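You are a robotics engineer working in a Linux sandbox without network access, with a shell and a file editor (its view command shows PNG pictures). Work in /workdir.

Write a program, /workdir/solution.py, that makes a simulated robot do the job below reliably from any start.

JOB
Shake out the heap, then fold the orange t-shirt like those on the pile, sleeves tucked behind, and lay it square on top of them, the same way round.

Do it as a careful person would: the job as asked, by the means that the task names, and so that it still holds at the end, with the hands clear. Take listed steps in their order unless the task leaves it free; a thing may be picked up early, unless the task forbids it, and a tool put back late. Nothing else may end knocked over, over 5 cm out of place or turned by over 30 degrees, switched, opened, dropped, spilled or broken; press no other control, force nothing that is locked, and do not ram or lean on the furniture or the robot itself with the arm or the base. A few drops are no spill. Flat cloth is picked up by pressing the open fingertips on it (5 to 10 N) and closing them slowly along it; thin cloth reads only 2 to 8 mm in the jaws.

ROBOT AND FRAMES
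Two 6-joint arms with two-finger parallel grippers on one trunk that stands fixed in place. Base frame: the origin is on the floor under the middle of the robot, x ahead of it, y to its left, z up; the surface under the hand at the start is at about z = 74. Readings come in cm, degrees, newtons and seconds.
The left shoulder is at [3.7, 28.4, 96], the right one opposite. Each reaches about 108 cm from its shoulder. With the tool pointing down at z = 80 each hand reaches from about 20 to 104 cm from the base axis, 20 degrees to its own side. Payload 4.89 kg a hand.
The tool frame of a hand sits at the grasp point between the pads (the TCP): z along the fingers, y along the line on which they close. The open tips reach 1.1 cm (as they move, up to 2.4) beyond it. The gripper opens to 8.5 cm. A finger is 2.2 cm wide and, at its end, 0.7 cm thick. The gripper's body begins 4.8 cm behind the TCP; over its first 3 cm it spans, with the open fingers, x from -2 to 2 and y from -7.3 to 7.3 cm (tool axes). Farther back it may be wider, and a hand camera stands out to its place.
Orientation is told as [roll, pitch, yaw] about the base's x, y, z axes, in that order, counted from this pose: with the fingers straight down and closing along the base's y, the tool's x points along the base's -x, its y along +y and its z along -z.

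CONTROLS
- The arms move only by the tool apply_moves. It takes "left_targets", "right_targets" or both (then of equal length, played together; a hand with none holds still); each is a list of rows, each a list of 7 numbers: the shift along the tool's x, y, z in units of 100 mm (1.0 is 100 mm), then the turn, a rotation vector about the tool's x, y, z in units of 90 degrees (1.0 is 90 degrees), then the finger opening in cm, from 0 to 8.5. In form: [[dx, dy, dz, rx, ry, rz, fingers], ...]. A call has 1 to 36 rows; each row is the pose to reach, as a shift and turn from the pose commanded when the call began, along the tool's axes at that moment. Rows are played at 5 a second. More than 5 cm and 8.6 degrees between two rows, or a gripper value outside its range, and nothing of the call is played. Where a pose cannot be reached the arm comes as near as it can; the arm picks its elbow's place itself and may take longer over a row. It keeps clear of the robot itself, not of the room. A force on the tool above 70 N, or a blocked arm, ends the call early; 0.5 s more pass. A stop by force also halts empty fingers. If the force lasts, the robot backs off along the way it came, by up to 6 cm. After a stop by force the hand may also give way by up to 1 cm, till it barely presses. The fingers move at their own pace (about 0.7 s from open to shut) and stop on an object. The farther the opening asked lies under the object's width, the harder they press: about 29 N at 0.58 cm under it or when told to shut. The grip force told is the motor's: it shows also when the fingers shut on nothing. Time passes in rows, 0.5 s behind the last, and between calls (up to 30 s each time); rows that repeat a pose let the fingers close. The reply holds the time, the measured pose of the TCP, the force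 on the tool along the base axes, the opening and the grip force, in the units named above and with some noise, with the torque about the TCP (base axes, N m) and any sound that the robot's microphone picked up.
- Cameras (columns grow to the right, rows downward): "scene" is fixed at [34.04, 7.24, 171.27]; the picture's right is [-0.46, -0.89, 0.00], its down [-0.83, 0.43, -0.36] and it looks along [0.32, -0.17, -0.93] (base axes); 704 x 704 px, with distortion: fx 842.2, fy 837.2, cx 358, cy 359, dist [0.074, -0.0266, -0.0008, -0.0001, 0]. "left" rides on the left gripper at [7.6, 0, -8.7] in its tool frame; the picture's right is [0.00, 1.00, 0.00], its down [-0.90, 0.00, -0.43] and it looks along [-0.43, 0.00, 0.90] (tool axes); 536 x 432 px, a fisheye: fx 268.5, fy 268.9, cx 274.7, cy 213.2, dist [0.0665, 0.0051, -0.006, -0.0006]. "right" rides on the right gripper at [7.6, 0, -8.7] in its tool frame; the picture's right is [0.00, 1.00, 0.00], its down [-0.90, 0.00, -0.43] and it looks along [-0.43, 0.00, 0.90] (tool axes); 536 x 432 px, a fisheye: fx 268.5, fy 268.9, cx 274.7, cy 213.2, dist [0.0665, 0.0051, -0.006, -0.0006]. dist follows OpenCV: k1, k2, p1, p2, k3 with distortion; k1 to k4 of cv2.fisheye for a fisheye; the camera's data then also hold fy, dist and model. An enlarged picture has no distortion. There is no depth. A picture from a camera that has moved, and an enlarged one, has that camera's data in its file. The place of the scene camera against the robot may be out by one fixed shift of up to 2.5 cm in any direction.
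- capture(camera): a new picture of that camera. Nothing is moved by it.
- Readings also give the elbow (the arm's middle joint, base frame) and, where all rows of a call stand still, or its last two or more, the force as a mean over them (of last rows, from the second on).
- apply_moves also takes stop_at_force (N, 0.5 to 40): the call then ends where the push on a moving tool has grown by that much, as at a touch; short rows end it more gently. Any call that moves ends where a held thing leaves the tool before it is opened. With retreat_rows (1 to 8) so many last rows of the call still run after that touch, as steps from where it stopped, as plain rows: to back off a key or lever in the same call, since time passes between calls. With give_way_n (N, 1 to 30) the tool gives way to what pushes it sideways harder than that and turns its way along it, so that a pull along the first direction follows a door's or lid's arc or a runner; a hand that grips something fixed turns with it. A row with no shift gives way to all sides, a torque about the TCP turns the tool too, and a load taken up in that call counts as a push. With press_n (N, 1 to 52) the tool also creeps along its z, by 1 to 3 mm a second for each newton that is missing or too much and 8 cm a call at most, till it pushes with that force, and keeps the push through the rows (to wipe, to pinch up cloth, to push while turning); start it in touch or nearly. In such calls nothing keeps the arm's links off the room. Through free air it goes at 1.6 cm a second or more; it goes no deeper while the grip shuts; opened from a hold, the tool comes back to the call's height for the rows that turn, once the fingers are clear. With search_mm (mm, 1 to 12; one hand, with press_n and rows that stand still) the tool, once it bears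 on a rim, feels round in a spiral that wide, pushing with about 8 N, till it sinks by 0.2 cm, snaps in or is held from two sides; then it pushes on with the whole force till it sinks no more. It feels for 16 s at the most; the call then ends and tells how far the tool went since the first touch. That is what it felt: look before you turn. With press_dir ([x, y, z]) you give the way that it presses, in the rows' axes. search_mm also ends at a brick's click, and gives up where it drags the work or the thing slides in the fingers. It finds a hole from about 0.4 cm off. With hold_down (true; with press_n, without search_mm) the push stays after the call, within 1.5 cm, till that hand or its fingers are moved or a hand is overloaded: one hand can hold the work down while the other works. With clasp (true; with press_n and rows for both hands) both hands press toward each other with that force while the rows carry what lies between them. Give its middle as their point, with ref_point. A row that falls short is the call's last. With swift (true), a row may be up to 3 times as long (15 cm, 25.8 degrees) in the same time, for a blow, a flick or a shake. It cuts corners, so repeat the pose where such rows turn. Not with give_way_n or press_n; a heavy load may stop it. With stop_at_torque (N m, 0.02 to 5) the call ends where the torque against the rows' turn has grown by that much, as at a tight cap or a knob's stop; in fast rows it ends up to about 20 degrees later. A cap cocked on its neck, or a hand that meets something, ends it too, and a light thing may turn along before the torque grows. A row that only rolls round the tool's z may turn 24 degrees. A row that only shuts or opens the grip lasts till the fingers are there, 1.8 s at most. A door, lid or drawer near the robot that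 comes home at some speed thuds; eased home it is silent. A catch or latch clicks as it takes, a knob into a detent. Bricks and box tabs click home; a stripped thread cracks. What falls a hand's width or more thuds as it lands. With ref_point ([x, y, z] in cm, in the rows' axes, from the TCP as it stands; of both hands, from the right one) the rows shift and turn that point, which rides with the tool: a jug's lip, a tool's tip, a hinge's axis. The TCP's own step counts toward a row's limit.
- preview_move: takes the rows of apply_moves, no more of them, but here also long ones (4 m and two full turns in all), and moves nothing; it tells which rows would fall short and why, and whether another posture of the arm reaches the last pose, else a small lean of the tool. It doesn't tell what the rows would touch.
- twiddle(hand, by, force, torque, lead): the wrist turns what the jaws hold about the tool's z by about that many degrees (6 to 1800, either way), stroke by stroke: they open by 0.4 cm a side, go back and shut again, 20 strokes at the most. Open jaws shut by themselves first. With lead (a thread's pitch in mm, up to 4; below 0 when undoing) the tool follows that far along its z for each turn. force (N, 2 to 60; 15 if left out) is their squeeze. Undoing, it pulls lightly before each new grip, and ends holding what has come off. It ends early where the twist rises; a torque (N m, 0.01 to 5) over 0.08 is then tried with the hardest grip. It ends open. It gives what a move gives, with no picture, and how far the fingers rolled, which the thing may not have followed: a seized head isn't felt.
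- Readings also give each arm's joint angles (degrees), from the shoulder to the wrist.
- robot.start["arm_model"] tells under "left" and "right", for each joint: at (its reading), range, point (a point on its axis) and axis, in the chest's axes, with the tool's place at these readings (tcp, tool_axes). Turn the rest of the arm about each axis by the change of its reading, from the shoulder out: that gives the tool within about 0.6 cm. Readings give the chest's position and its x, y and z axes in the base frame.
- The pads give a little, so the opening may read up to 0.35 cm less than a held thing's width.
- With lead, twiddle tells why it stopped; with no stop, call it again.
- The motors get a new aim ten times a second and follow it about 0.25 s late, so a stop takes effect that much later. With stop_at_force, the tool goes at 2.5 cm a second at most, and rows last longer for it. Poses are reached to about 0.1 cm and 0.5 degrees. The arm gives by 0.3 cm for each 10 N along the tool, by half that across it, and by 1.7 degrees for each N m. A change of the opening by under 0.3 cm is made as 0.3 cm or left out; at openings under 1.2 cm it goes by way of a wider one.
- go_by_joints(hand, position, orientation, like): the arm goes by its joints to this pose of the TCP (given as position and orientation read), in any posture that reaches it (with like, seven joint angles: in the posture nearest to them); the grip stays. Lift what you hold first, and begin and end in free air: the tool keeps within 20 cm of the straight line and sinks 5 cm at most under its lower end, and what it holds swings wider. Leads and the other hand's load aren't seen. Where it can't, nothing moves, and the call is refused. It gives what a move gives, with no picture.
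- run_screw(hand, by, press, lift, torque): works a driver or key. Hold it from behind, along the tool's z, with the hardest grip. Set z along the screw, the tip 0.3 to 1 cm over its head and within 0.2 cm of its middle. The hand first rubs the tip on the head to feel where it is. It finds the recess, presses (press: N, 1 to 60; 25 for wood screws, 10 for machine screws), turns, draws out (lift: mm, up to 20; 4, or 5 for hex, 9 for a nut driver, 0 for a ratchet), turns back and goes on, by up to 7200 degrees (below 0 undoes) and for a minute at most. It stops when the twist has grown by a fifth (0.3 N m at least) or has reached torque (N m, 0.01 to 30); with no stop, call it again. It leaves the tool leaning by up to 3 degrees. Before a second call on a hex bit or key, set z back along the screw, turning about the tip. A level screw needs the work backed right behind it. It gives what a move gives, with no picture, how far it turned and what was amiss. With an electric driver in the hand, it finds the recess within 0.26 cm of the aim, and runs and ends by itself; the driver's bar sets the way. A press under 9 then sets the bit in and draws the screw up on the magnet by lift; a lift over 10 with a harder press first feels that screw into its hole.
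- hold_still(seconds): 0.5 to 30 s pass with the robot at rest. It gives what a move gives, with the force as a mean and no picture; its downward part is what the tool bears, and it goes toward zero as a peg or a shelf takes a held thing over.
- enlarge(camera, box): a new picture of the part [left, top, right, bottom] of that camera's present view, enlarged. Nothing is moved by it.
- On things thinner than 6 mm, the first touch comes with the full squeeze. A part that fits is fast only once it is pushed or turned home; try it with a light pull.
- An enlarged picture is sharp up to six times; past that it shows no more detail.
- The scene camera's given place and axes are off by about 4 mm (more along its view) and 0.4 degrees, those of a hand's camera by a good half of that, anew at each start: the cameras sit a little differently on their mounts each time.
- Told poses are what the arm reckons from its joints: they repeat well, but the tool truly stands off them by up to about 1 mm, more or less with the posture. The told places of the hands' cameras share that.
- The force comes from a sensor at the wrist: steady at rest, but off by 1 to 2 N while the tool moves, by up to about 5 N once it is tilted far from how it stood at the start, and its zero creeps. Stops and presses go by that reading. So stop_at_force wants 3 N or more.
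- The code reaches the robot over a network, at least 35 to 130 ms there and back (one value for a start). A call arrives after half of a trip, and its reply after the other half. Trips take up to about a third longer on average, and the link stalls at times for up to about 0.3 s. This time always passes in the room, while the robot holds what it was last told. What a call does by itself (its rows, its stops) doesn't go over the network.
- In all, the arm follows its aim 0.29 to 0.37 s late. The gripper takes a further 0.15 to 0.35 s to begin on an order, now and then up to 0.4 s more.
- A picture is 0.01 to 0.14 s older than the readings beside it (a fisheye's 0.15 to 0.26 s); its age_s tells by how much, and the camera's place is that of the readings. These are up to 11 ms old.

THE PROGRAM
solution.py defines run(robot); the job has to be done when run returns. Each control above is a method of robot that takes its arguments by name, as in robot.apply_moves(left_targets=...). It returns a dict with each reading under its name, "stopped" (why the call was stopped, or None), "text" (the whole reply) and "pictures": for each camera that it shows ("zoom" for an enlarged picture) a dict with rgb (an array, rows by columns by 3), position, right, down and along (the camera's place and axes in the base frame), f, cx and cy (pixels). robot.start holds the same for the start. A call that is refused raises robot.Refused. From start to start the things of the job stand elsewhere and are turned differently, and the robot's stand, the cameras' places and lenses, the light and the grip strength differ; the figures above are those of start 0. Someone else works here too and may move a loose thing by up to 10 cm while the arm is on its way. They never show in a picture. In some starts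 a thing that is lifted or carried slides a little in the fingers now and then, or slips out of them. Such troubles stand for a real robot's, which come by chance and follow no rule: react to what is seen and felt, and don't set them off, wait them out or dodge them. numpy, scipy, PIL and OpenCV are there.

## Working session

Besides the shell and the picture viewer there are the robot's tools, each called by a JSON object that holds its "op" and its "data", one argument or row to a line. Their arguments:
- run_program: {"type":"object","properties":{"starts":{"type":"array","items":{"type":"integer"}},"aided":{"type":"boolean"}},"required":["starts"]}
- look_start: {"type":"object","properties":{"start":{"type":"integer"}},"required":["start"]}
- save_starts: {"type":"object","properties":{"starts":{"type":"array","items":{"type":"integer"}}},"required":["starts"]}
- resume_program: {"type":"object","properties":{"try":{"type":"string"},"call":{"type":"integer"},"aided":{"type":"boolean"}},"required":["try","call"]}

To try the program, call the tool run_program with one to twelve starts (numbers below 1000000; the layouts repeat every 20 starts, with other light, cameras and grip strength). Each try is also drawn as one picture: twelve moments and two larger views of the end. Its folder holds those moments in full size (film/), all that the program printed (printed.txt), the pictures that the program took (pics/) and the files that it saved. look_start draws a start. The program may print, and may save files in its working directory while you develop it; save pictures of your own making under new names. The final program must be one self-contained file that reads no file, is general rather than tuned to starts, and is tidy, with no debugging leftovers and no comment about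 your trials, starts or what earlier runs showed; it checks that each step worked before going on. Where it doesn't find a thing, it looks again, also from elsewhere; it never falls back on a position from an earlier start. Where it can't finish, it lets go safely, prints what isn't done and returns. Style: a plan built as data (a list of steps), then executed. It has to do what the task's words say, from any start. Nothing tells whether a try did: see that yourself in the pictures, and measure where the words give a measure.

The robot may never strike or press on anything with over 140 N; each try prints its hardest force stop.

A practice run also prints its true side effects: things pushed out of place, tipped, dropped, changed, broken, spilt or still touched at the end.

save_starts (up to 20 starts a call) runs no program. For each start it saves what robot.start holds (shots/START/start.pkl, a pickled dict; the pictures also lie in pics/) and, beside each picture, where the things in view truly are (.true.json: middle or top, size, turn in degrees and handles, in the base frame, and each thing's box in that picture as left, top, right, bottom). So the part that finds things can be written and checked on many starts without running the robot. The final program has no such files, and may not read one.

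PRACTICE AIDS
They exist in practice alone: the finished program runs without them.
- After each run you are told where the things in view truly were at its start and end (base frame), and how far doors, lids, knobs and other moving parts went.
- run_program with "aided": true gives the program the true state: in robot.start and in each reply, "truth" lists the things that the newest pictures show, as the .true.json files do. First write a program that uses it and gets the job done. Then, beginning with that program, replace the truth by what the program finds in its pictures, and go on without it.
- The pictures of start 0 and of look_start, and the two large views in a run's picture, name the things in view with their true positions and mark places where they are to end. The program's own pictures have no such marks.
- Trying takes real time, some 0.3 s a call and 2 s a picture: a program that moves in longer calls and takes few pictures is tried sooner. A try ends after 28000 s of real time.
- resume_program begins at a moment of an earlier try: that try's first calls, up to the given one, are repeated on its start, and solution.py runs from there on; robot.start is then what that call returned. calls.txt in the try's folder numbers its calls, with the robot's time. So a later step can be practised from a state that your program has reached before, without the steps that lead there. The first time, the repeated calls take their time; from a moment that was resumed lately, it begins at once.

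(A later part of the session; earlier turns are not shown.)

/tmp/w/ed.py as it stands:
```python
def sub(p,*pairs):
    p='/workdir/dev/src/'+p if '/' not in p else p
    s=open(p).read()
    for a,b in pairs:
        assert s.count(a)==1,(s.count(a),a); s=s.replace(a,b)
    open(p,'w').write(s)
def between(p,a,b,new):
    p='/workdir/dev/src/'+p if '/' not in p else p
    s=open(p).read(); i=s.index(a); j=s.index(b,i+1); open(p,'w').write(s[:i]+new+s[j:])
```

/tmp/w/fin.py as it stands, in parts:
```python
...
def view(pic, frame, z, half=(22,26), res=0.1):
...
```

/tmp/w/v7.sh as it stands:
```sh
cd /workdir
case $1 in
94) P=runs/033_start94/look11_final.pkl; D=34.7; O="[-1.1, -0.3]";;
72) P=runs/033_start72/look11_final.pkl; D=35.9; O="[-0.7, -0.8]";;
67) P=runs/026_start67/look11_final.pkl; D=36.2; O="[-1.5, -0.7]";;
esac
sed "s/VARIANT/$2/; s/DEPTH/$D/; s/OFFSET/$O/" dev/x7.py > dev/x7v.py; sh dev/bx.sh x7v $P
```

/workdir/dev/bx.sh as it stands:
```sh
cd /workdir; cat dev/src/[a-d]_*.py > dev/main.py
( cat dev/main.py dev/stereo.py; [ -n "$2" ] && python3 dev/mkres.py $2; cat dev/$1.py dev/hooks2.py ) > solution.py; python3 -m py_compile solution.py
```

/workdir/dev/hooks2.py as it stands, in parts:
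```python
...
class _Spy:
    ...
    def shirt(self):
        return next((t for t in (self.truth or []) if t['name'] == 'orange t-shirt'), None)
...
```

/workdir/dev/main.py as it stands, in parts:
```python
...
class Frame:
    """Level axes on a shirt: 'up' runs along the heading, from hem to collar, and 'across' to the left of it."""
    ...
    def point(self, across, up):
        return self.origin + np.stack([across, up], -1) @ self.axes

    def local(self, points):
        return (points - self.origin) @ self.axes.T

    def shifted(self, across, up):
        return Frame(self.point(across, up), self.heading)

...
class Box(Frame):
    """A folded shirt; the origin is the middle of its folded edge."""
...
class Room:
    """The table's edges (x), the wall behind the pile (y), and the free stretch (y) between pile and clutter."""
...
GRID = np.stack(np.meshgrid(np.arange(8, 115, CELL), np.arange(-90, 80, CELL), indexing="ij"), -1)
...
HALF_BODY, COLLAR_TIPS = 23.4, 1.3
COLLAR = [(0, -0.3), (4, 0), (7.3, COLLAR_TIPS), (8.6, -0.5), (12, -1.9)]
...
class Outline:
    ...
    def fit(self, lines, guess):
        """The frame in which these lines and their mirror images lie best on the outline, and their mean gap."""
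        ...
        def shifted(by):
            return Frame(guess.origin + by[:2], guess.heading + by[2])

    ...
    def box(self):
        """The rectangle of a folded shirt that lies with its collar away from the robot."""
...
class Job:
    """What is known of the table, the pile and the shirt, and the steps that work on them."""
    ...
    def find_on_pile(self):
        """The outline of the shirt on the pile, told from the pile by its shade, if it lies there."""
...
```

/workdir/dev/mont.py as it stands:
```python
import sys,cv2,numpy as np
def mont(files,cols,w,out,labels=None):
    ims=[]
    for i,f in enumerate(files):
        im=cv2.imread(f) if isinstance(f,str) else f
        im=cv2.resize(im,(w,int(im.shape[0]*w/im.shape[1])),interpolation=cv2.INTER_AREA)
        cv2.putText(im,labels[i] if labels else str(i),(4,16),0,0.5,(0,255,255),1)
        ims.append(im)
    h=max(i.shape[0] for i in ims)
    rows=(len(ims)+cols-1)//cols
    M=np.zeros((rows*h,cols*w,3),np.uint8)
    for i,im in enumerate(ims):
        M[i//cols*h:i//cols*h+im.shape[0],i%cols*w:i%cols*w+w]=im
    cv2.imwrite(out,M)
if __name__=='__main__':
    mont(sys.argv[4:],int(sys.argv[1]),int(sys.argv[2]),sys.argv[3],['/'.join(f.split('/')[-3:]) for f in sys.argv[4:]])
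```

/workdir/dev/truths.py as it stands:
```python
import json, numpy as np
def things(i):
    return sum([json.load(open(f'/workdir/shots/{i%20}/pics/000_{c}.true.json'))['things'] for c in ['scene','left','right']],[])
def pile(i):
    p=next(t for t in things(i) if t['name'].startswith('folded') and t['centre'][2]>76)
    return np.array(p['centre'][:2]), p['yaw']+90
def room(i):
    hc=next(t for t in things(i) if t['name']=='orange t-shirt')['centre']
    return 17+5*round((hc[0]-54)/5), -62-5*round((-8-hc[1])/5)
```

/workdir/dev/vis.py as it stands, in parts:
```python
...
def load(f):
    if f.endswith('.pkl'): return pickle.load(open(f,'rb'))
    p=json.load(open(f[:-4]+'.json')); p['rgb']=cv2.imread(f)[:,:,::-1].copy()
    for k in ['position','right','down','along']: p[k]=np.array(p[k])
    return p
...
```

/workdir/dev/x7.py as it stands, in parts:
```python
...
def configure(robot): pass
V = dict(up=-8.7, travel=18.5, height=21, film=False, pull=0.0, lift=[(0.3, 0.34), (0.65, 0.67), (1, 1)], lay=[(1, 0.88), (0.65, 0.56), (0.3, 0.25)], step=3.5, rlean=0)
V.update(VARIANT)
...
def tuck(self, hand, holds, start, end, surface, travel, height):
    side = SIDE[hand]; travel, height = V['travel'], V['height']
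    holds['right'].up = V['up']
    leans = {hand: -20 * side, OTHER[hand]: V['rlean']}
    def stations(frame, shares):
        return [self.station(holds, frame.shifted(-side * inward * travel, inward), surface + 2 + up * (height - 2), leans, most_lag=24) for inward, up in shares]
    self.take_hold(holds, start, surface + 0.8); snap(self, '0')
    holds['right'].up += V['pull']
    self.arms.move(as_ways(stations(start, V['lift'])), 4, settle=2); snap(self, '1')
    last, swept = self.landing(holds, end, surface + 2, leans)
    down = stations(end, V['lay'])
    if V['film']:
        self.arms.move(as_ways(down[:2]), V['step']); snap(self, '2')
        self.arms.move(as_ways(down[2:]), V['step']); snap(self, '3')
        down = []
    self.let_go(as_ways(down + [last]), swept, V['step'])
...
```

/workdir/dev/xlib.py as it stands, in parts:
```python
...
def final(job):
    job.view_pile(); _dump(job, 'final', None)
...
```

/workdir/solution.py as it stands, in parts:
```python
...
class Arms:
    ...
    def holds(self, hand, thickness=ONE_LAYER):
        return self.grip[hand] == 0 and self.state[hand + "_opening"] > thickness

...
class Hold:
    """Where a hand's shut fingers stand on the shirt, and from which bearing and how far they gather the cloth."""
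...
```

{"op": "resume_program", "data": {
  "try": "033_start94",
  "call": 130,
  "aided": true
}}

```text
start 94: the program ran to its end; ended at 337 s after 12 calls; force stops 0; side effects: none; picture: runs/036_start94/film.png
truly, at the start (base frame, cm): orange t-shirt middle [53.2, -9.2, 79.4], its own corners (two of the hem, then the upper outer ends) [[45.0, -5.2, 74.2], [47.5, -7.0, 74.2], [44.4, -14.0, 76.6], [45.5, -13.3, 74.1]], the middle of its top edge [56.2, -10.1, 82.7], 10% lying open; folded orange t-shirt middle [41.9, -42.1, 76.9], turned -88.0 degrees; folded orange t-shirt middle [43.6, -41.5, 74.9], turned -91.0 degrees; white shirt tub middle [84.0, -41.6, 78.2], turned -86.0 degrees
truly, at the end (base frame, cm): orange t-shirt middle [40.0, -43.7, 79.7], its own corners (two of the hem, then the upper outer ends) [[39.8, -30.6, 78.2], [53.3, -47.5, 78.2], [42.7, -39.6, 79.6], [48.2, -38.9, 80.1]], the middle of its top edge [58.4, -43.0, 78.1], 27% lying open
```

```bash
cd /workdir; python3 /tmp/w/fin.py 4 440 /tmp/w/b.png runs/033_start94/look12* runs/03[4-9]_start94/look*.pkl; grep '#' runs/036_start94/printed.txt | cut -c1-220
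```

```text
   #1 rows 17 t 309.2 +4.2 real 3 L [27.2, -30.9, 87.8] [-3, -5, -104] o4.08 F[0.2, 0.0, 0.5] R [51.1, -32.0, 87.4] [0, 0, 0] o6.84 F[0.2, 0.4, 0.2]  
   #2 rows 4 t 310.8 +1.6 real 6 L [24.8, -31.0, 80.9] [-3, -5, -104] o4.08 F[0.8, -0.1, 1.0] R [51.1, -28.8, 80.4] [0, 0, 1] o6.84 F[0.2, 0.1, 0.4]  
   #3 rows 8 t 313.9 +3.1 real 32 L [26.7, -31.6, 80.8] [-3, -5, -104] o0.23 F[-2.8, 1.7, 6.3] R [51.2, -32.2, 80.7] [0, 0, 0] o0.40 F[0.0, 0.6, 8.1] {'press_n': 7} 
   #4 rows 1 t 314.9 +1.0 real 8 L [26.7, -31.6, 83.4] [-3, -5, -104] o0.23 F[0.9, 0.0, -0.2]  
   #5 rows 6 t 316.8 +1.9 real 15 L [24.0, -30.8, 80.8] [-3, -5, -104] o5.68 F[0.8, -0.6, 0.8]  
   #6 rows 8 t 319.1 +2.3 real 21 L [26.6, -31.6, 80.7] [-3, -5, -104] o0.29 F[-5.0, 1.5, 11.3] {'press_n': 10} 
   #7 rows 11 t 324.3 +5.2 real 40 L [27.8, -48.9, 100.3] [9, -31, -107] o0.23 F[0.5, -0.1, 0.5] R [52.4, -49.7, 100.8] [-24, 0, 1] o0.33 F[0.2, 0.1, -1.1]  
   #8 rows 16 t 330.4 +6.1 real 43 L [26.8, -29.5, 82.5] [5, -19, -105] o0.23 F[0.7, -0.9, 0.7] R [51.2, -30.8, 82.3] [0, 0, 0] o0.33 F[0.0, -0.3, 0.1]  
   #9 rows 7 t 332.5 +2.1 real 12 L [23.8, -26.0, 93.1] [5, -19, -105] o4.24 F[0.0, -0.4, 0.2] R [51.1, -27.0, 93.4] [0, 0, 1] o4.32 F[0.2, 0.1, -0.7]  
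   #10 rows 17 t 336.6 +4.1 real 2 L [41.9, 17.9, 136.1] [0, 0, 0] o8.52 F[0.1, -0.3, 0.2] R [45.7, -34.9, 136.0] [0, 8, 0] o8.52 F[0.5, 0.6, -1.0]  
```

View /tmp/w/b.png

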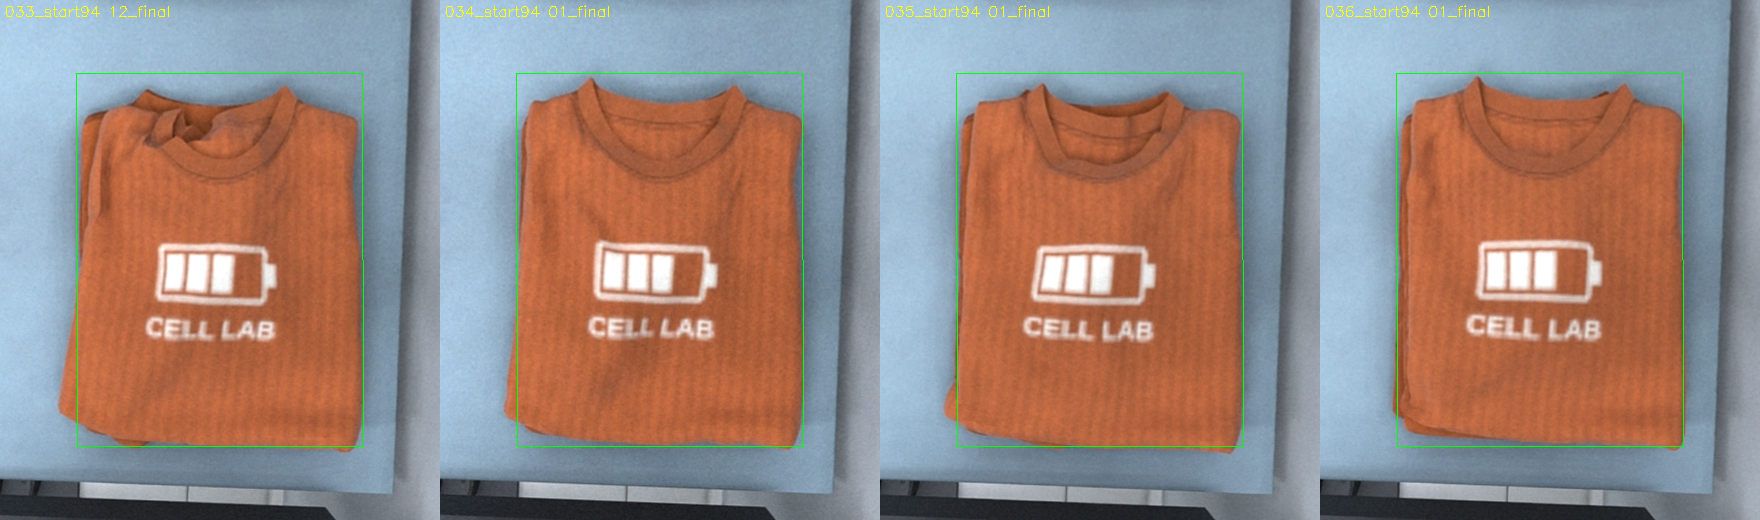

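```bash
cd /workdir; cat > /tmp/w/lt.py <<'E'
import sys,glob,re,ast,numpy as np
for d in sorted(sum([glob.glob('runs/%s_*'%a) for a in sys.argv[1:]],[])):
    L=open(d+'/printed.txt').read().split('\n')
    pile=None; on=None; i=0; depth=None; rt=None
    for i,l in enumerate(L):
        if l.startswith('PILE'):
            m=re.match(r'PILE \[\s*(\S+)\s+(\S+)\s*\].*?heading=np.float64\((\S+?)\)',l); pile=[float(x) for x in m.groups()]
        if l.startswith('ONPILE'): on=re.match(r'ONPILE mid (\[.*?\] turn \S+)',l)[1]
        if l.startswith('FOLDS'): depth=l.split()[2]
        if l.startswith('STEP tuck the right'):
            j=i+1; rt=[]
            while j<len(L) and not L[j].startswith('STEP'):
                if 'press_n' in L[j]: rt+=re.findall(r'([LR]) \[[^]]*\] \[[^]]*\] o(\S+)',L[j])
                j+=1
        if l.startswith('STEP tuck the left'):
            j=i+1; ps=[]; fz=[]
            while j<len(L) and not L[j].startswith('LOOK'):
                if 'press_n' in L[j]: ps+=re.findall(r'([LR]) \[[^]]*\] \[[^]]*\] o(\S+)',L[j]); fz+=re.findall(r'R \[([^]]*)\] \[[^]]*\] o\S+ F\[([^]]*)\]',L[j])
                j+=1
            if j==len(L): continue
            m=re.search(r'\((\[\[.*\]\]),',L[j])
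            if not m: continue
            c=np.array(ast.literal_eval(m[1])); h=np.radians(pile[2]); A=np.array([[-np.sin(h),np.cos(h)],[np.cos(h),np.sin(h)]])
            loc=(c[:,:2]-pile[:2])@A.T
            rp=(np.array(eval(fz[0][0]))[:2]-pile[:2])@A.T
            print(d[5:],depth,'RT far',[o for a,o in rt if a=='L'],loc[1].round(0),'|',on,'pin',rp.round(1),'far',[o for a,o in ps if a=='R'],'near',[o for a,o in ps if a=='L'],'hem',loc[0].round(0))
E
python3 /tmp/w/lt.py 025 026 033 | tr -d "'"
```

```text
025_start64 35.8 RT far [0.73] [-5. 11.] | [-0.6 -1.2] turn -0.7 pin [9.3 7.4] far [0.43] near [0.24, 1.16] hem [-1. 10.]
025_start69 35.0 RT far [0.72] [-7.  7.] | [-1.3 -0.1] turn 0.0 pin [9.1 8.2] far [0.43] near [0.67] hem [1. 9.]
026_start61 36.3 RT far [0.55] [-4.  9.] | [-0.6 -0.1] turn -1.6 pin [9.2 8.8] far [0.65] near [0.65] hem [-2.  9.]
026_start66 37.5 RT far [0.59] [-4.  7.] | [-1.3 -0.5] turn -1.0 pin [8.9 9.1] far [0.41] near [0.32] hem [ 8. -7.]
026_start67 36.2 RT far [0.88] [-4.  8.] | [-1.5 -0.7] turn -1.9 pin [8.7 8.2] far [0.48] near [0.40] hem [ 1. 10.]
026_start68 35.7 RT far [0.73] [-4. 12.] | [-2.3 -1.2] turn 1.0 pin [8.1 7.3] far [0.59] near [0.59] hem [-2. 10.]
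026_start70 34.5 RT far [0.72] [-4. 12.] | [-1.  -0.2] turn -0.9 pin [9.  7.9] far [0.32] near [0.20, 0.68] hem [ 3. -4.]
026_start71 36.7 RT far [0.61] [ 7. -6.] | [-0.1 -0.9] turn 1.3 pin [9.  8.1] far [0.40] near [0.45] hem [14. -9.]
026_start75 35.5 RT far [0.76] [-8.  9.] | [-0.5 -0.1] turn 0.5 pin [9.3 8.3] far [0.68] near [0.60] hem [-1. 10.]
026_start84 36.0 RT far [0.71] [-4.  9.] | [-0.2 -0.6] turn 2.6 pin [9.3 8.2] far [0.48] near [0.21, 0.32] hem [-2. 10.]
026_start96 36.0 RT far [0.57] [-2.  6.] | [-0.4 -0.2] turn 2.0 pin [9.3 8.5] far [0.51] near [0.43] hem [-1.  9.]
026_start99 35.3 RT far [0.80] [-3.  9.] | [-1.1 -0.3] turn 2.9 pin [9.2 8.1] far [0.61] near [0.32] hem [ 1. 11.]
033_start119 35.4 RT far [0.84] [-10.   4.] | [-0.6 -0.4] turn 3.2 pin [9.5 8. ] far [0.43] near [0.24, 0.36] hem [15. -4.]
033_start62 35.6 RT far [0.73] [-8.  9.] | [-1.5 -1.2] turn -0.4 pin [9.2 7.3] far [0.44] near [0.08, 0.31] hem [-1. 10.]
033_start63 35.5 RT far [0.72] [-6.  9.] | [-1.2 -1.3] turn -1.2 pin [9.4 7.1] far [0.64] near [0.40] hem [ 9. -6.]
033_start63 35.1 RT far [0.81] [-11.   8.] | [-1.4 -0.9] turn -1.1 pin [9.3 7.4] far [0.72] near [0.23, 0.33] hem [ 1. 11.]
033_start72 35.9 RT far [0.84] [-11.   8.] | [-0.7 -0.8] turn 0.1 pin [9.6 7.9] far [0.48] near [0.03, 0.28] hem [ 9. -7.]
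033_start73 35.6 RT far [0.72] [-7. 10.] | [-1.   0.3] turn 0.5 pin [9.5 8.9] far [0.72] near [0.12, 0.29] hem [ 2. 13.]
033_start77 35.1 RT far [0.84] [-10.   9.] | [-1.1  0. ] turn -0.4 pin [9.4 8.3] far [0.68] near [0.32] hem [10. -7.]
033_start78 36.7 RT far [0.61] [-4.  9.] | [-1.1  0.1] turn 0.0 pin [9.4 9.3] far [0.67] near [0.35] hem [-1.  8.]
033_start85 37.2 RT far [0.60] [-3. 10.] | [-1.   0.2] turn -1.2 pin [9.6 9.6] far [0.45] near [0.35] hem [ 6. -4.]
033_start85 37.6 RT far [0.68] [-8.  8.] | [-1.4  0.2] turn -2.5 pin [9.4 9.8] far [0.45] near [0.25, 0.15] hem [-2.  9.]
033_start85 37.5 RT far [0.45] [  6. -16.] | [-1.8  0. ] turn -1.4 pin [9.  9.5] far [0.35] near [0.20, 0.15] hem [ 13. -13.]
033_start89 36.3 RT far [0.60] [-4. 11.] | [-0.6 -0.1] turn 0.5 pin [9.4 8.8] far [0.60] near [0.23, 0.29] hem [0. 9.]
033_start89 34.7 RT far [0.72] [-7. 12.] | [-0.7  0.5] turn -0.7 pin [9.5 8.7] far [0.72] near [0.40] hem [ 0. 12.]
033_start90 35.3 RT far [0.68] [-5. 10.] | [-1.9  0.2] turn -2.5 pin [8.8 8.5] far [0.73] near [0.65] hem [ 3. 13.]
033_start91 34.5 RT far [0.82] [-4. 11.] | [-1.4 -0.6] turn -1.5 pin [9.4 7.3] far [1.79] near [0.35] hem [-1. 13.]
033_start94 34.7 RT far [0.64] [-6. 12.] | [-1.1 -0.3] turn -2.3 pin [9.4 7.7] far [0.40] near [0.29, 0.40] hem [12. -3.]
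```

```bash
cd /workdir; cat > /tmp/w/hf.py <<'E'
import sys,glob,re,ast,numpy as np
R=[]
for d in sorted(sum([glob.glob('runs/%s_*'%a) for a in sys.argv[1:]],[]),key=lambda d:int(d.split('start')[1])%20):
    L=open(d+'/printed.txt').read().split('\n')
    for i,l in enumerate(L):
        if l.startswith('PILE'): plen=float(re.search(r'length=np.float64\((\S+?)\)',l)[1])
        if l.startswith('LOOK'):
            m=re.search(r'(\(\[\[.*\))',l); tr=ast.literal_eval(m[1]) if m else None
        if l.startswith('STEP fold the lower'):
            j=i+1; ps=[]; n=0
            while j<len(L) and not L[j].startswith('FOLDS'):
                if 'press_n' in L[j]:
                    n+=1
                    if n==1: ps=re.findall(r'([LR]) (\[[^]]*\]) (\[[^]]*\]) o(\S+)',L[j])
                if L[j].startswith('LOOK'): t2=ast.literal_eval(re.search(r'(\(\[\[.*\))',L[j])[1])
                j+=1
            if j==len(L) or not tr: continue
            px=np.mean([eval(p[1])[0]-2.4*np.sin(np.radians(eval(p[2])[1])) for p in ps])
            hem=np.mean([tr[0][0][0],tr[0][1][0]]); hem2=np.array([t2[0][0][0],t2[0][1][0]])
            dep=float(L[j].split()[2]); nx=float(re.search(r'\[\s*(\S+)',L[j])[1])
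            R.append((tr[1][0]-px,dep,px-hem))
            print(d[5:],'plen %.1f'%plen,'neck %.1f len %.1f pinch-depth %.1f'%(tr[1][0],tr[1][0]-hem,tr[1][0]-px),[p[3] for p in ps],n,'-> depth',dep,'vis-true neck %.1f'%(nx-t2[1][0]),'true neck %.1f foldx %.1f'%(t2[1][0],nx-dep),'hem',(hem2-t2[1][0]).round(1))
print(np.corrcoef(np.array(R).T).round(2), np.mean(R,0), np.std(R,0))
E
python3 /tmp/w/hf.py 025 026 033 | tr -d "'"
```

```text
026_start61 plen 36.0 neck 85.7 len 60.4 pinch-depth 34.4 [0.47, 0.28] 1 -> depth 36.5 vis-true neck 0.4 true neck 71.6 foldx 35.5 hem [-11.4  -9.8]
033_start62 plen 35.9 neck 80.7 len 55.5 pinch-depth 34.2 [0.39, 0.29] 1 -> depth 35.7 vis-true neck 0.5 true neck 70.4 foldx 35.2 hem [-9.2 -9.5]
033_start63 plen 35.4 neck 91.2 len 59.9 pinch-depth 33.5 [0.56, 0.23] 1 -> depth 37.3 vis-true neck 0.5 true neck 72.1 foldx 35.3 hem [ -7.4 -15.5]
033_start63 plen 35.4 neck 92.2 len 60.1 pinch-depth 33.6 [0.48, 0.33] 1 -> depth 35.7 vis-true neck 0.4 true neck 70.7 foldx 35.4 hem [-9.6 -8.5]
033_start63 plen 35.4 neck 90.0 len 61.1 pinch-depth 33.9 [0.40, 0.33] 1 -> depth 35.4 vis-true neck 0.4 true neck 70.4 foldx 35.4 hem [-8.6 -8.6]
025_start64 plen 35.8 neck 91.6 len 59.3 pinch-depth 34.2 [0.35, 0.32] 1 -> depth 36.2 vis-true neck 0.3 true neck 70.8 foldx 34.9 hem [-8.2 -8.5]
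026_start84 plen 35.8 neck 91.1 len 59.9 pinch-depth 33.0 [0.37, 0.44] 1 -> depth 36.1 vis-true neck 0.4 true neck 71.2 foldx 35.5 hem [-5.6 -9.9]
033_start85 plen 36.2 neck 87.3 len 59.0 pinch-depth 35.5 [0.47, 0.28] 1 -> depth 37.2 vis-true neck -0.7 true neck 71.9 foldx 34.0 hem [-12.5 -11.9]
033_start85 plen 36.1 neck 87.9 len 59.2 pinch-depth 35.1 [0.20, 0.28] 1 -> depth 37.6 vis-true neck -0.8 true neck 72.4 foldx 34.0 hem [-11.7 -13.1]
033_start85 plen 36.1 neck 85.2 len 55.8 pinch-depth 36.0 [0.40, 0.25] 1 -> depth 38.3 vis-true neck -0.5 true neck 73.5 foldx 34.7 hem [-15.9 -14.3]
026_start66 plen 35.7 neck 87.3 len 58.0 pinch-depth 35.0 [0.48, 0.32] 1 -> depth 37.4 vis-true neck -0.2 true neck 72.2 foldx 34.6 hem [-12.2 -14.2]
026_start67 plen 35.8 neck 84.4 len 59.5 pinch-depth 34.7 [0.44, 0.29] 1 -> depth 36.6 vis-true neck 0.2 true neck 71.3 foldx 34.9 hem [ -8.9 -13.2]
026_start68 plen 35.9 neck 84.1 len 61.5 pinch-depth 34.4 [0.48, 0.48] 1 -> depth 36.1 vis-true neck 0.5 true neck 70.4 foldx 34.8 hem [-6.6 -8.6]
025_start69 plen 35.8 neck 80.7 len 60.2 pinch-depth 35.5 [0.29, 0.31] 1 -> depth 35.9 vis-true neck -0.5 true neck 71.1 foldx 34.7 hem [-11.6 -13.9]
033_start89 plen 36.0 neck 81.7 len 60.7 pinch-depth 34.8 [0.36, 0.52] 1 -> depth 37.0 vis-true neck 0.0 true neck 71.2 foldx 34.2 hem [-11.7  -8.6]
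033_start89 plen 35.9 neck 83.8 len 58.9 pinch-depth 34.5 [0.40, 0.29] 1 -> depth 35.5 vis-true neck 0.1 true neck 71.0 foldx 35.6 hem [-11.1  -7. ]
026_start70 plen 35.7 neck 78.4 len 57.4 pinch-depth 34.0 [0.44, 0.36] 1 -> depth 34.6 vis-true neck 0.2 true neck 69.9 foldx 35.5 hem [-5.9 -7.4]
033_start90 plen 35.6 neck 80.5 len 54.2 pinch-depth 34.5 [0.36, 0.39] 1 -> depth 35.4 vis-true neck 0.1 true neck 70.5 foldx 35.2 hem [-9.1 -9.2]
026_start71 plen 35.6 neck 86.5 len 58.1 pinch-depth 34.2 [0.32, 0.35] 1 -> depth 36.3 vis-true neck -0.5 true neck 72.8 foldx 36.0 hem [-13.4 -15. ]
033_start91 plen 35.8 neck 87.8 len 58.0 pinch-depth 32.9 [0.35, 0.43] 1 -> depth 34.7 vis-true neck 0.6 true neck 69.7 foldx 35.6 hem [-6.1 -6.5]
033_start72 plen 36.1 neck 83.2 len 55.4 pinch-depth 34.1 [0.25, 0.64] 1 -> depth 36.5 vis-true neck -0.1 true neck 71.2 foldx 34.6 hem [ -7.5 -10.4]
033_start73 plen 35.9 neck 85.4 len 59.8 pinch-depth 33.6 [0.48, 0.29] 1 -> depth 35.9 vis-true neck 0.4 true neck 70.7 foldx 35.2 hem [-7.  -8.1]
033_start94 plen 36.0 neck 83.7 len 61.1 pinch-depth 34.7 [0.33, 0.40] 1 -> depth 34.9 vis-true neck 0.2 true neck 70.5 foldx 35.8 hem [-9.1 -6.5]
026_start75 plen 35.9 neck 86.9 len 58.4 pinch-depth 35.2 [0.52, 0.48] 1 -> depth 35.3 vis-true neck -0.5 true neck 71.4 foldx 35.6 hem [-10.6 -11.9]
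025_start76 plen 36.0 neck 80.8 len 56.4 pinch-depth 34.4 [0.41, 0.37] 1 -> depth 34.9 vis-true neck 0.3 true neck 70.6 foldx 36.0 hem [ -6.7 -10.3]
026_start96 plen 36.0 neck 79.6 len 55.8 pinch-depth 34.4 [0.27, 0.35] 1 -> depth 36.2 vis-true neck -0.1 true neck 70.7 foldx 34.4 hem [ -8.2 -10.3]
033_start77 plen 35.6 neck 85.6 len 57.9 pinch-depth 34.4 [0.32, 0.32] 1 -> depth 35.5 vis-true neck -0.4 true neck 70.4 foldx 34.5 hem [-12.9  -9.9]
033_start78 plen 35.9 neck 89.6 len 57.8 pinch-depth 34.1 [0.35, 0.35] 1 -> depth 36.6 vis-true neck 0.0 true neck 71.0 foldx 34.4 hem [ -9.1 -10.9]
025_start79 plen 35.5 neck 83.4 len 57.6 pinch-depth 33.6 [0.43, 0.26] 1 -> depth 35.0 vis-true neck 0.4 true neck 70.2 foldx 35.6 hem [-4.4 -8.2]
026_start99 plen 36.0 neck 82.0 len 58.5 pinch-depth 34.5 [0.32, 0.26] 1 -> depth 35.9 vis-true neck 0.1 true neck 70.6 foldx 34.8 hem [ -8.6 -10.4]
033_start119 plen 35.6 neck 83.3 len 58.8 pinch-depth 33.5 [0.56, 0.24] 1 -> depth 37.6 vis-true neck 0.0 true neck 72.6 foldx 35.0 hem [-10.4  -9.9]
033_start119 plen 35.6 neck 83.4 len 59.3 pinch-depth 33.8 [0.24, 0.24] 1 -> depth 35.5 vis-true neck 0.2 true neck 71.2 foldx 35.9 hem [ -8.6 -12.7]
[[ 1.    0.39 -0.44]
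 [ 0.39  1.   -0.1 ]
 [-0.44 -0.1   1.  ]] [34.3109375 36.103125  24.2328125] [0.69728652 0.91531565 2.00373126]
```

```bash
cd /workdir; python3 - <<'E'
import sys; sys.path.insert(0,'/tmp/w')
from ed import *
sub('dev/x7.py',
("step=3.5, rlean=0)","step=3.5, rlean=0, a0=3.3, side=90, opening=6.8, fwd=1, sweep=3.8, near=None)"),
("    holds['right'].up = V['up']\n","    holds['right'] = Hold(self.pile.width / 2 - V['a0'], V['up'], V['side'], V['opening'], V['sweep'])\n    if V['near']: holds['left'] = Hold(self.pile.width / 2 - V['near'][0], V['near'][1] - self.fold_depth, *V['near'][2:])\n"),
("travel, inward), surface","travel, V['fwd'] * inward), surface"))
E
sh /tmp/w/v7.sh 94 "up=-8, side=105, a0=4.2, opening=6.6, step=2, fwd=2, lay=[(1,.92),(.65,.62),(.3,.31)]"; grep -n "V.update" solution.py
```

```text
1057:V.update(up=-8, side=105, a0=4.2, opening=6.6, step=2, fwd=2, lay=[(1,.92),(.65,.62),(.3,.31)])
```

{"op": "resume_program", "data": {
  "try": "033_start94",
  "call": 130,
  "aided": true
}}

```text
start 94: the program ran to its end; ended at 332 s after 9 calls; force stops 0; side effects: none; picture: runs/037_start94/film.png
truly, at the start (base frame, cm): orange t-shirt middle [53.2, -9.2, 79.4], its own corners (two of the hem, then the upper outer ends) [[45.0, -5.2, 74.2], [47.5, -7.0, 74.2], [44.4, -14.0, 76.6], [45.5, -13.3, 74.1]], the middle of its top edge [56.2, -10.1, 82.7], 10% lying open; folded orange t-shirt middle [41.9, -42.1, 76.9], turned -88.0 degrees; folded orange t-shirt middle [43.6, -41.5, 74.9], turned -91.0 degrees; white shirt tub middle [84.0, -41.6, 78.2], turned -86.0 degrees
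truly, at the end (base frame, cm): orange t-shirt middle [40.3, -42.8, 79.4], its own corners (two of the hem, then the upper outer ends) [[52.4, -43.9, 78.7], [53.3, -47.6, 78.4], [43.7, -36.8, 78.7], [48.8, -41.2, 80.3]], the middle of its top edge [57.6, -41.7, 78.1], 27% lying open
```

```bash
cd /workdir; sh /tmp/w/v7.sh 94 "up=-7.5, side=115, a0=4.2, opening=7.2, step=2, fwd=2, lay=[(1,.92),(.65,.62),(.3,.31)]"; grep -n "V.update" solution.py
```

```text
1057:V.update(up=-7.5, side=115, a0=4.2, opening=7.2, step=2, fwd=2, lay=[(1,.92),(.65,.62),(.3,.31)])
```

{"op": "resume_program", "data": {
  "try": "033_start94",
  "call": 130,
  "aided": true
}}

```text
start 94: the program ran to its end; ended at 333 s after 9 calls; force stops 0; side effects: none; picture: runs/038_start94/film.png
truly, at the start (base frame, cm): orange t-shirt middle [53.2, -9.2, 79.4], its own corners (two of the hem, then the upper outer ends) [[45.0, -5.2, 74.2], [47.5, -7.0, 74.2], [44.4, -14.0, 76.6], [45.5, -13.3, 74.1]], the middle of its top edge [56.2, -10.1, 82.7], 10% lying open; folded orange t-shirt middle [41.9, -42.1, 76.9], turned -88.0 degrees; folded orange t-shirt middle [43.6, -41.5, 74.9], turned -91.0 degrees; white shirt tub middle [84.0, -41.6, 78.2], turned -86.0 degrees
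truly, at the end (base frame, cm): orange t-shirt middle [40.8, -42.5, 79.2], its own corners (two of the hem, then the upper outer ends) [[55.6, -41.3, 78.1], [53.3, -47.6, 78.1], [43.7, -36.7, 78.7], [48.4, -42.1, 79.2]], the middle of its top edge [58.3, -42.3, 78.1], 27% lying open
```

```bash
cd /workdir; python3 /tmp/w/fin.py 4 440 /tmp/w/b.png runs/03[6-9]_start94/look*.pkl; grep -h '#[3-9] ' runs/03[78]_start94/printed.txt | cut -c1-220
```

```text
   #3 rows 8 t 314.1 +3.3 real 37 L [26.5, -31.4, 80.8] [2, -8, -105] o0.33 F[-2.7, 2.0, 7.6] R [49.9, -33.1, 80.7] [0, 0, 16] o0.48 F[-0.9, 2.6, 11.2] {'press_n': 7} 
   #4 rows 11 t 319.0 +4.9 real 45 L [28.7, -48.6, 100.4] [16, -37, -110] o0.33 F[-0.3, -0.8, 1.0] R [51.8, -50.6, 100.6] [-25, -1, 16] o0.48 F[-0.4, -0.2, -1.3]  
   #5 rows 17 t 325.2 +6.2 real 44 L [26.8, -29.5, 82.5] [5, -19, -106] o0.33 F[0.6, -1.9, 0.8] R [50.0, -31.8, 82.4] [0, 0, 15] o0.44 F[0.3, -0.2, 0.3]  
   #6 rows 7 t 327.4 +2.2 real 16 L [23.8, -26.0, 93.0] [5, -19, -106] o4.32 F[0.1, -0.8, 0.6] R [49.0, -28.2, 93.3] [0, 0, 16] o4.36 F[0.6, 0.3, -1.0]  
   #7 rows 17 t 331.6 +4.2 real 2 L [41.8, 18.1, 135.9] [0, 0, 0] o8.52 F[0.5, 0.3, 0.0] R [45.8, -34.7, 136.1] [0, 8, 0] o8.52 F[-0.1, 0.1, -0.5]  
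   #3 rows 8 t 315.0 +4.1 real 44 L [26.5, -31.4, 80.8] [2, -8, -104] o0.33 F[-1.2, 1.0, 6.5] R [50.4, -33.1, 80.7] [0, 0, 25] o0.81 F[-0.9, 2.2, 13.2] {'press_n': 7} 
   #4 rows 12 t 320.3 +5.3 real 45 L [28.7, -48.4, 100.2] [20, -45, -113] o0.33 F[0.0, -0.9, 1.5] R [52.2, -50.6, 100.6] [-27, 0, 26] o0.72 F[-1.0, -0.2, -1.2]  
   #5 rows 17 t 326.2 +5.9 real 43 L [26.7, -29.6, 82.5] [5, -19, -105] o0.33 F[1.5, -1.6, 1.2] R [50.4, -31.7, 82.3] [0, 0, 26] o0.68 F[-0.6, 0.0, 0.2]  
   #6 rows 7 t 328.4 +2.2 real 15 L [23.8, -26.0, 93.1] [5, -19, -105] o4.32 F[0.7, -0.4, 0.8] R [48.8, -28.3, 93.3] [0, 0, 26] o4.28 F[0.2, 0.7, -0.5]  
   #7 rows 17 t 332.6 +4.2 real 3 L [41.8, 17.9, 136.2] [0, 0, 0] o8.52 F[0.5, 0.0, -0.3] R [45.8, -34.6, 136.0] [0, 8, 0] o8.52 F[0.3, 0.4, -0.7]  
```

View /tmp/w/b.png

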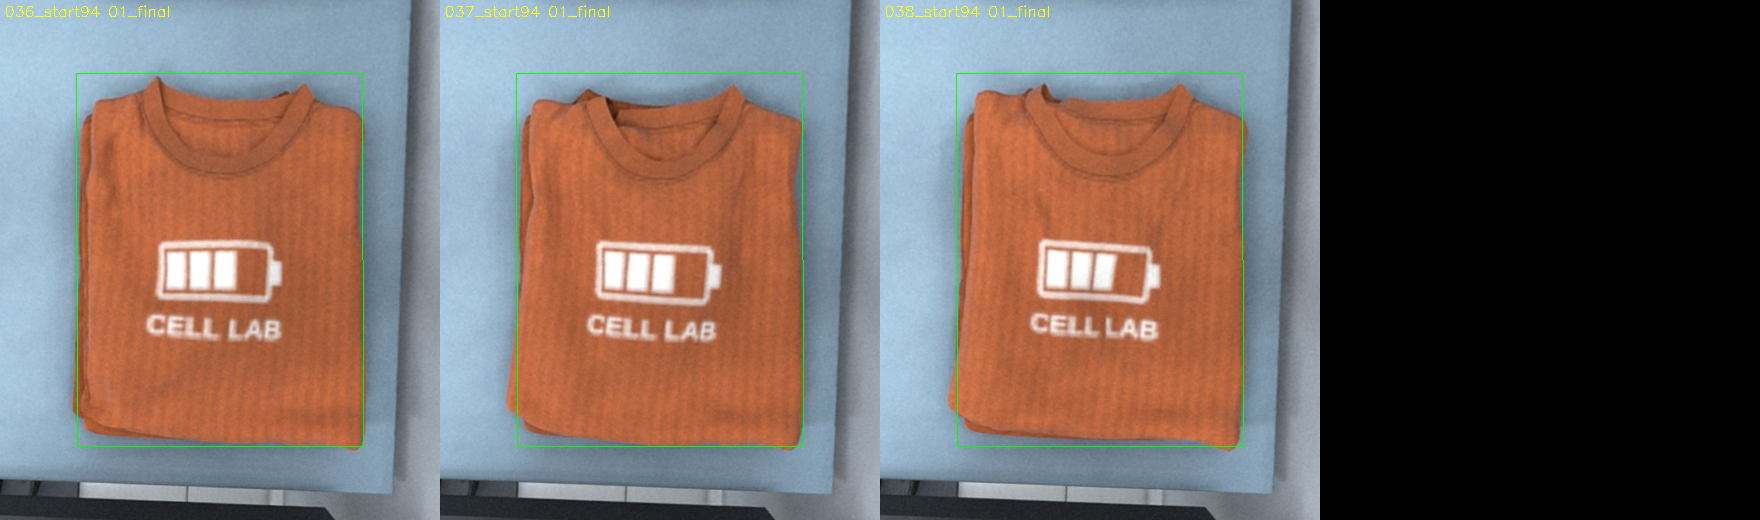

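```bash
cd /workdir; sh /tmp/w/v7.sh 94 "up=-7, side=114, a0=3.9, opening=7.2, step=2, fwd=1, lay=[(1,.92),(.65,.62),(.3,.31)]"; grep -n "V.update" solution.py
```

```text
1057:V.update(up=-7, side=114, a0=3.9, opening=7.2, step=2, fwd=1, lay=[(1,.92),(.65,.62),(.3,.31)])
```

{"op": "resume_program", "data": {
  "try": "033_start94",
  "call": 130,
  "aided": true
}}

```text
start 94: the program ran to its end; ended at 346 s after 25 calls; force stops 0; side effects: none; picture: runs/039_start94/film.png
truly, at the start (base frame, cm): orange t-shirt middle [53.2, -9.2, 79.4], its own corners (two of the hem, then the upper outer ends) [[45.0, -5.2, 74.2], [47.5, -7.0, 74.2], [44.4, -14.0, 76.6], [45.5, -13.3, 74.1]], the middle of its top edge [56.2, -10.1, 82.7], 10% lying open; folded orange t-shirt middle [41.9, -42.1, 76.9], turned -88.0 degrees; folded orange t-shirt middle [43.6, -41.5, 74.9], turned -91.0 degrees; white shirt tub middle [84.0, -41.6, 78.2], turned -86.0 degrees
truly, at the end (base frame, cm): orange t-shirt middle [40.9, -39.6, 78.2], its own corners (two of the hem, then the upper outer ends) [[53.2, -20.6, 74.6], [53.3, -47.5, 78.2], [44.2, -36.8, 78.7], [49.9, -20.8, 74.1]], the middle of its top edge [59.0, -42.8, 78.1], 35% lying open
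```

```bash
cd /workdir; python3 /tmp/w/fin.py 4 440 /tmp/w/b.png runs/03[6-9]_start94/look*.pkl; grep -h '#[3-9] ' runs/039_start94/printed.txt | cut -c1-220; cat /tmp/w/chk.py
```

```text
   #3 rows 8 t 314.6 +3.8 real 41 L [26.7, -31.6, 80.8] [-3, -5, -104] o0.23 F[-1.3, 1.7, 8.1] R [51.0, -32.8, 80.7] [0, 0, 24] o0.44 F[-2.1, 2.1, 12.0] {'press_n': 7} 
   #4 rows 1 t 315.5 +0.9 real 11 L [26.7, -31.6, 83.5] [-3, -5, -104] o0.23 F[2.0, -0.2, -0.5]  
   #5 rows 6 t 317.5 +2.0 real 20 L [24.0, -30.8, 80.8] [-3, -5, -104] o5.56 F[1.1, 0.1, 1.2]  
   #6 rows 8 t 319.8 +2.3 real 26 L [26.6, -31.6, 80.6] [-3, -5, -105] o0.08 F[-3.1, 2.4, 10.4] {'press_n': 10} 
   #7 rows 1 t 320.8 +1.0 real 10 L [26.7, -31.6, 83.2] [-3, -5, -105] o0.04 F[0.7, -0.1, 0.0]  
   #8 rows 3 t 322.7 +1.9 real 19 L [26.7, -31.6, 83.0] [-3, -5, -105] o4.49 F[0.8, -0.7, 0.1]  
   #9 rows 19 t 324.1 +1.4 real 14 L [28.6, -28.2, 93.7] [-3, -5, -105] o4.49 F[0.9, -0.1, -0.1]   left hand out of reach, approached as far as the arm can: row 3 (row 3: the arm would meet the other arm; short by 1.2 cm
import sys,glob,pickle,re; sys.path[:0]=['/workdir/dev','/tmp/w']
from main import *
from mont import mont
import fin
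ims=[];labs=[]
for d in sorted(sum([glob.glob(f'/workdir/runs/{a}_*') for a in sys.argv[1].split(',')],[]),key=lambda f:int(f.split('start')[1])):
    fs=sorted(glob.glob(d+'/look*final.pkl'))
    if not fs: continue
    f=fs[-int(sys.argv[2])]
    D=pickle.load(open(f,'rb')); j=Job.__new__(Job); j.room=Room(**D['room']); j.pile=Box(**D['pile']); j.pile_picture=D['before']; j.view_pile=lambda:D['pics']['zoom']
    j.shirt=j.find_on_pile()
    b, u = j.shirt.box(), j.stack.box(); dd = cv2.distanceTransform((j.stack.mask & ~j.shirt.mask).astype(np.uint8), cv2.DIST_L2, 5).max() * CELL * 2
    print(d[-11:],'box %.1f x %.1f' % (b.width, b.length),'head %.1f'%(b.heading-j.pile.heading), 'stack %.1f x %.1f' % (u.width, u.length), 'bare %.1f out %.1f' % (dd, b.beyond(j.shirt.points).max()),'fill %.2f'%(j.shirt.area/b.width/b.length),'ink',area(j.shirt.ink))
    im,P=fin.view(D['pics']['zoom'],Frame(j.pile.middle,j.pile.heading),j.room.pile_top+.8)
    for c in cv2.findContours(j.shirt.mask.astype(np.uint8),cv2.RETR_EXTERNAL,cv2.CHAIN_APPROX_NONE)[0]: cv2.polylines(im,[P(GRID[c[:,0,1],c[:,0,0]])],True,(0,255,255),1)
    cv2.polylines(im,[P(b.corners)],True,(0,255,0),1); ims.append(im); labs.append(d[-11:])
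    j.view_pile=lambda:D['before']; assert j.find_on_pile() is None
mont(ims,6,330,'/tmp/w/a.png',labs)
```

View /tmp/w/b.png

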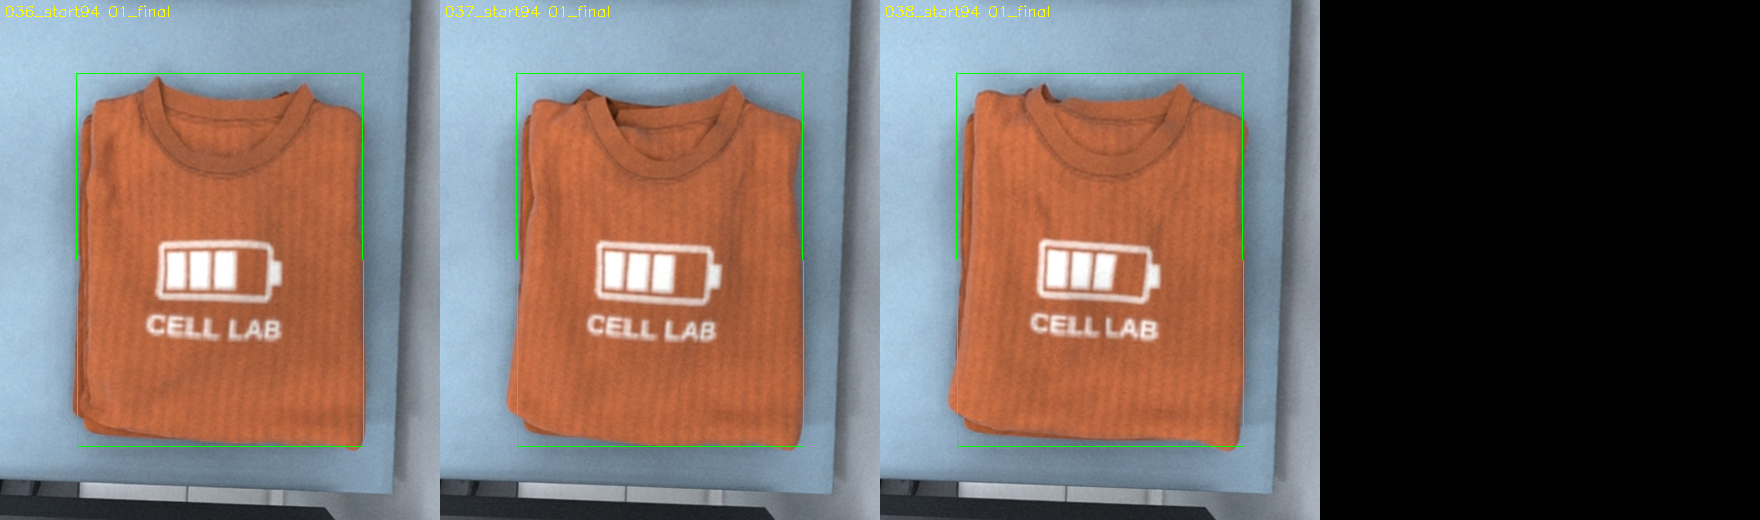

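```bash
cd /workdir; python3 - <<'E'
import glob,re,collections
D=collections.defaultdict(list)
for d in glob.glob('runs/02[56]_*')+glob.glob('runs/033_*'):
    step=None;first=True
    for l in open(d+'/printed.txt'):
        if l.startswith('STEP'): step=l[5:22]; first=True
        if 'press_n' in l and first:
            first=False
            for a,o in re.findall(r'([LR]) \[[^]]*\] \[[^]]*\] o(\S+)',l): D[step,a].append(float(o))
for k,v in D.items(): print(k,sorted(v)[:14],len(v))
E
cat > /tmp/w/col.py <<'E'
import sys,glob,pickle,re; sys.path[:0]=['/workdir/dev','/tmp/w']
from main import *
from mont import mont
import fin
R=[]
for d in sorted(sum([glob.glob(f'/workdir/runs/{a}_*') for a in sys.argv[1].split(',')],[])):
  for f in sorted(glob.glob(d+'/look*final.pkl')):
    D=pickle.load(open(f,'rb')); j=Job.__new__(Job); j.room=Room(**D['room']); j.pile=Box(**D['pile']); j.pile_picture=D['before']; j.view_pile=lambda:D['pics']['zoom']
    if j.pile_picture is None:
        s=d.split('start')[1]; j.pile_picture=pickle.load(open('/workdir/runs/%s/look11_final.pkl'%{'94':'033_start94','67':'026_start67'}[s],'rb'))['before']
    j.shirt=j.find_on_pile()
    if not j.shirt: continue
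    b=j.shirt.box()
    if b.width>31.5 or j.stack.box().width>32 or (R and R[-1][3]==d and abs(R[-1][4]-j.shirt.area)<4): continue
    fr,gap=j.shirt.fit([COLLAR],b.shifted(0,b.length-COLLAR_TIPS))
    pts=np.array(COLLAR[:-1]); pts=np.r_[pts,pts*(-1,1)]
    mx=j.shirt.gap(fr.point(*pts.T)).max()
    im,P=fin.view(D['pics']['zoom'],Frame(j.pile.middle,j.pile.heading),j.room.pile_top+.8)
    for c in cv2.findContours(j.shirt.mask.astype(np.uint8),cv2.RETR_EXTERNAL,cv2.CHAIN_APPROX_NONE)[0]: cv2.polylines(im,[P(GRID[c[:,0,1],c[:,0,0]])],True,(0,255,255),1)
    R.append((gap,im[30:220,50:390],'%s g%.2f m%.1f x%.1f h%.0f'%(d.split('/')[-1].replace('start',''),gap,mx,b.local(fr.origin)[0],fr.heading-b.heading),d,j.shirt.area))
R.sort(key=lambda r:r[0])
mont([r[1] for r in R],6,330,'/tmp/w/a.png',[r[2] for r in R])
E
python3 /tmp/w/col.py 026,033,034,035,036,037,038
```

```text
('shake out the hea', 'R') [0.3, 0.33, 0.36, 0.36, 0.4, 0.43, 0.44, 0.45, 0.45, 0.46, 0.48, 0.48, 0.52, 0.53] 37
('open the shirt un', 'L') [0.27, 0.32, 0.33, 0.34, 0.35, 0.35, 0.36, 0.36, 0.36, 0.39, 0.39, 0.4, 0.4, 0.4] 44
('open the shirt un', 'R') [0.26, 0.28, 0.29, 0.29, 0.3, 0.31, 0.32, 0.33, 0.34, 0.35, 0.35, 0.36, 0.36, 0.36] 44
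('shake out the hea', 'L') [0.49, 0.49, 0.51, 0.72, 0.72, 0.75, 0.81] 7
('lay it flat and f', 'L') [0.32, 0.32, 0.32, 0.35, 0.36, 0.36, 0.36, 0.36, 0.36, 0.37, 0.4, 0.4, 0.4, 0.4] 40
('lay it flat and f', 'R') [0.24, 0.29, 0.29, 0.31, 0.32, 0.32, 0.33, 0.33, 0.33, 0.34, 0.34, 0.35, 0.35, 0.36] 40
('fold the lower ha', 'L') [0.2, 0.24, 0.25, 0.27, 0.29, 0.32, 0.32, 0.32, 0.33, 0.35, 0.35, 0.35, 0.36, 0.36] 32
('fold the lower ha', 'R') [0.23, 0.24, 0.24, 0.25, 0.26, 0.26, 0.28, 0.28, 0.28, 0.29, 0.29, 0.29, 0.29, 0.31] 32
('tuck the right si', 'L') [0.45, 0.55, 0.57, 0.59, 0.6, 0.6, 0.61, 0.61, 0.63, 0.64, 0.68, 0.68, 0.71, 0.72] 30
('tuck the right si', 'R') [0.43, 0.44, 0.44, 0.55, 0.55, 0.59, 0.59, 0.6, 0.6, 0.6, 0.6, 0.61, 0.64, 0.64] 30
('bring the folded ', 'L') [0.4, 0.59, 0.59, 0.6, 0.6, 0.61, 0.64, 0.64, 0.64, 0.65, 0.67, 0.68, 0.68, 0.68] 30
('bring the folded ', 'R') [0.43, 0.44, 0.47, 0.47, 0.48, 0.48, 0.51, 0.52, 0.53, 0.53, 0.55, 0.56, 0.59, 0.59] 30
('tuck the left sid', 'L') [0.03, 0.08, 0.12, 0.2, 0.2, 0.21, 0.23, 0.23, 0.24, 0.24, 0.25, 0.29, 0.32, 0.32] 28
('tuck the left sid', 'R') [0.32, 0.35, 0.4, 0.4, 0.41, 0.43, 0.43, 0.43, 0.44, 0.45, 0.45, 0.48, 0.48, 0.48] 28
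('draw it to the pi', 'R') [0.44, 0.64, 0.65, 0.67] 4
```

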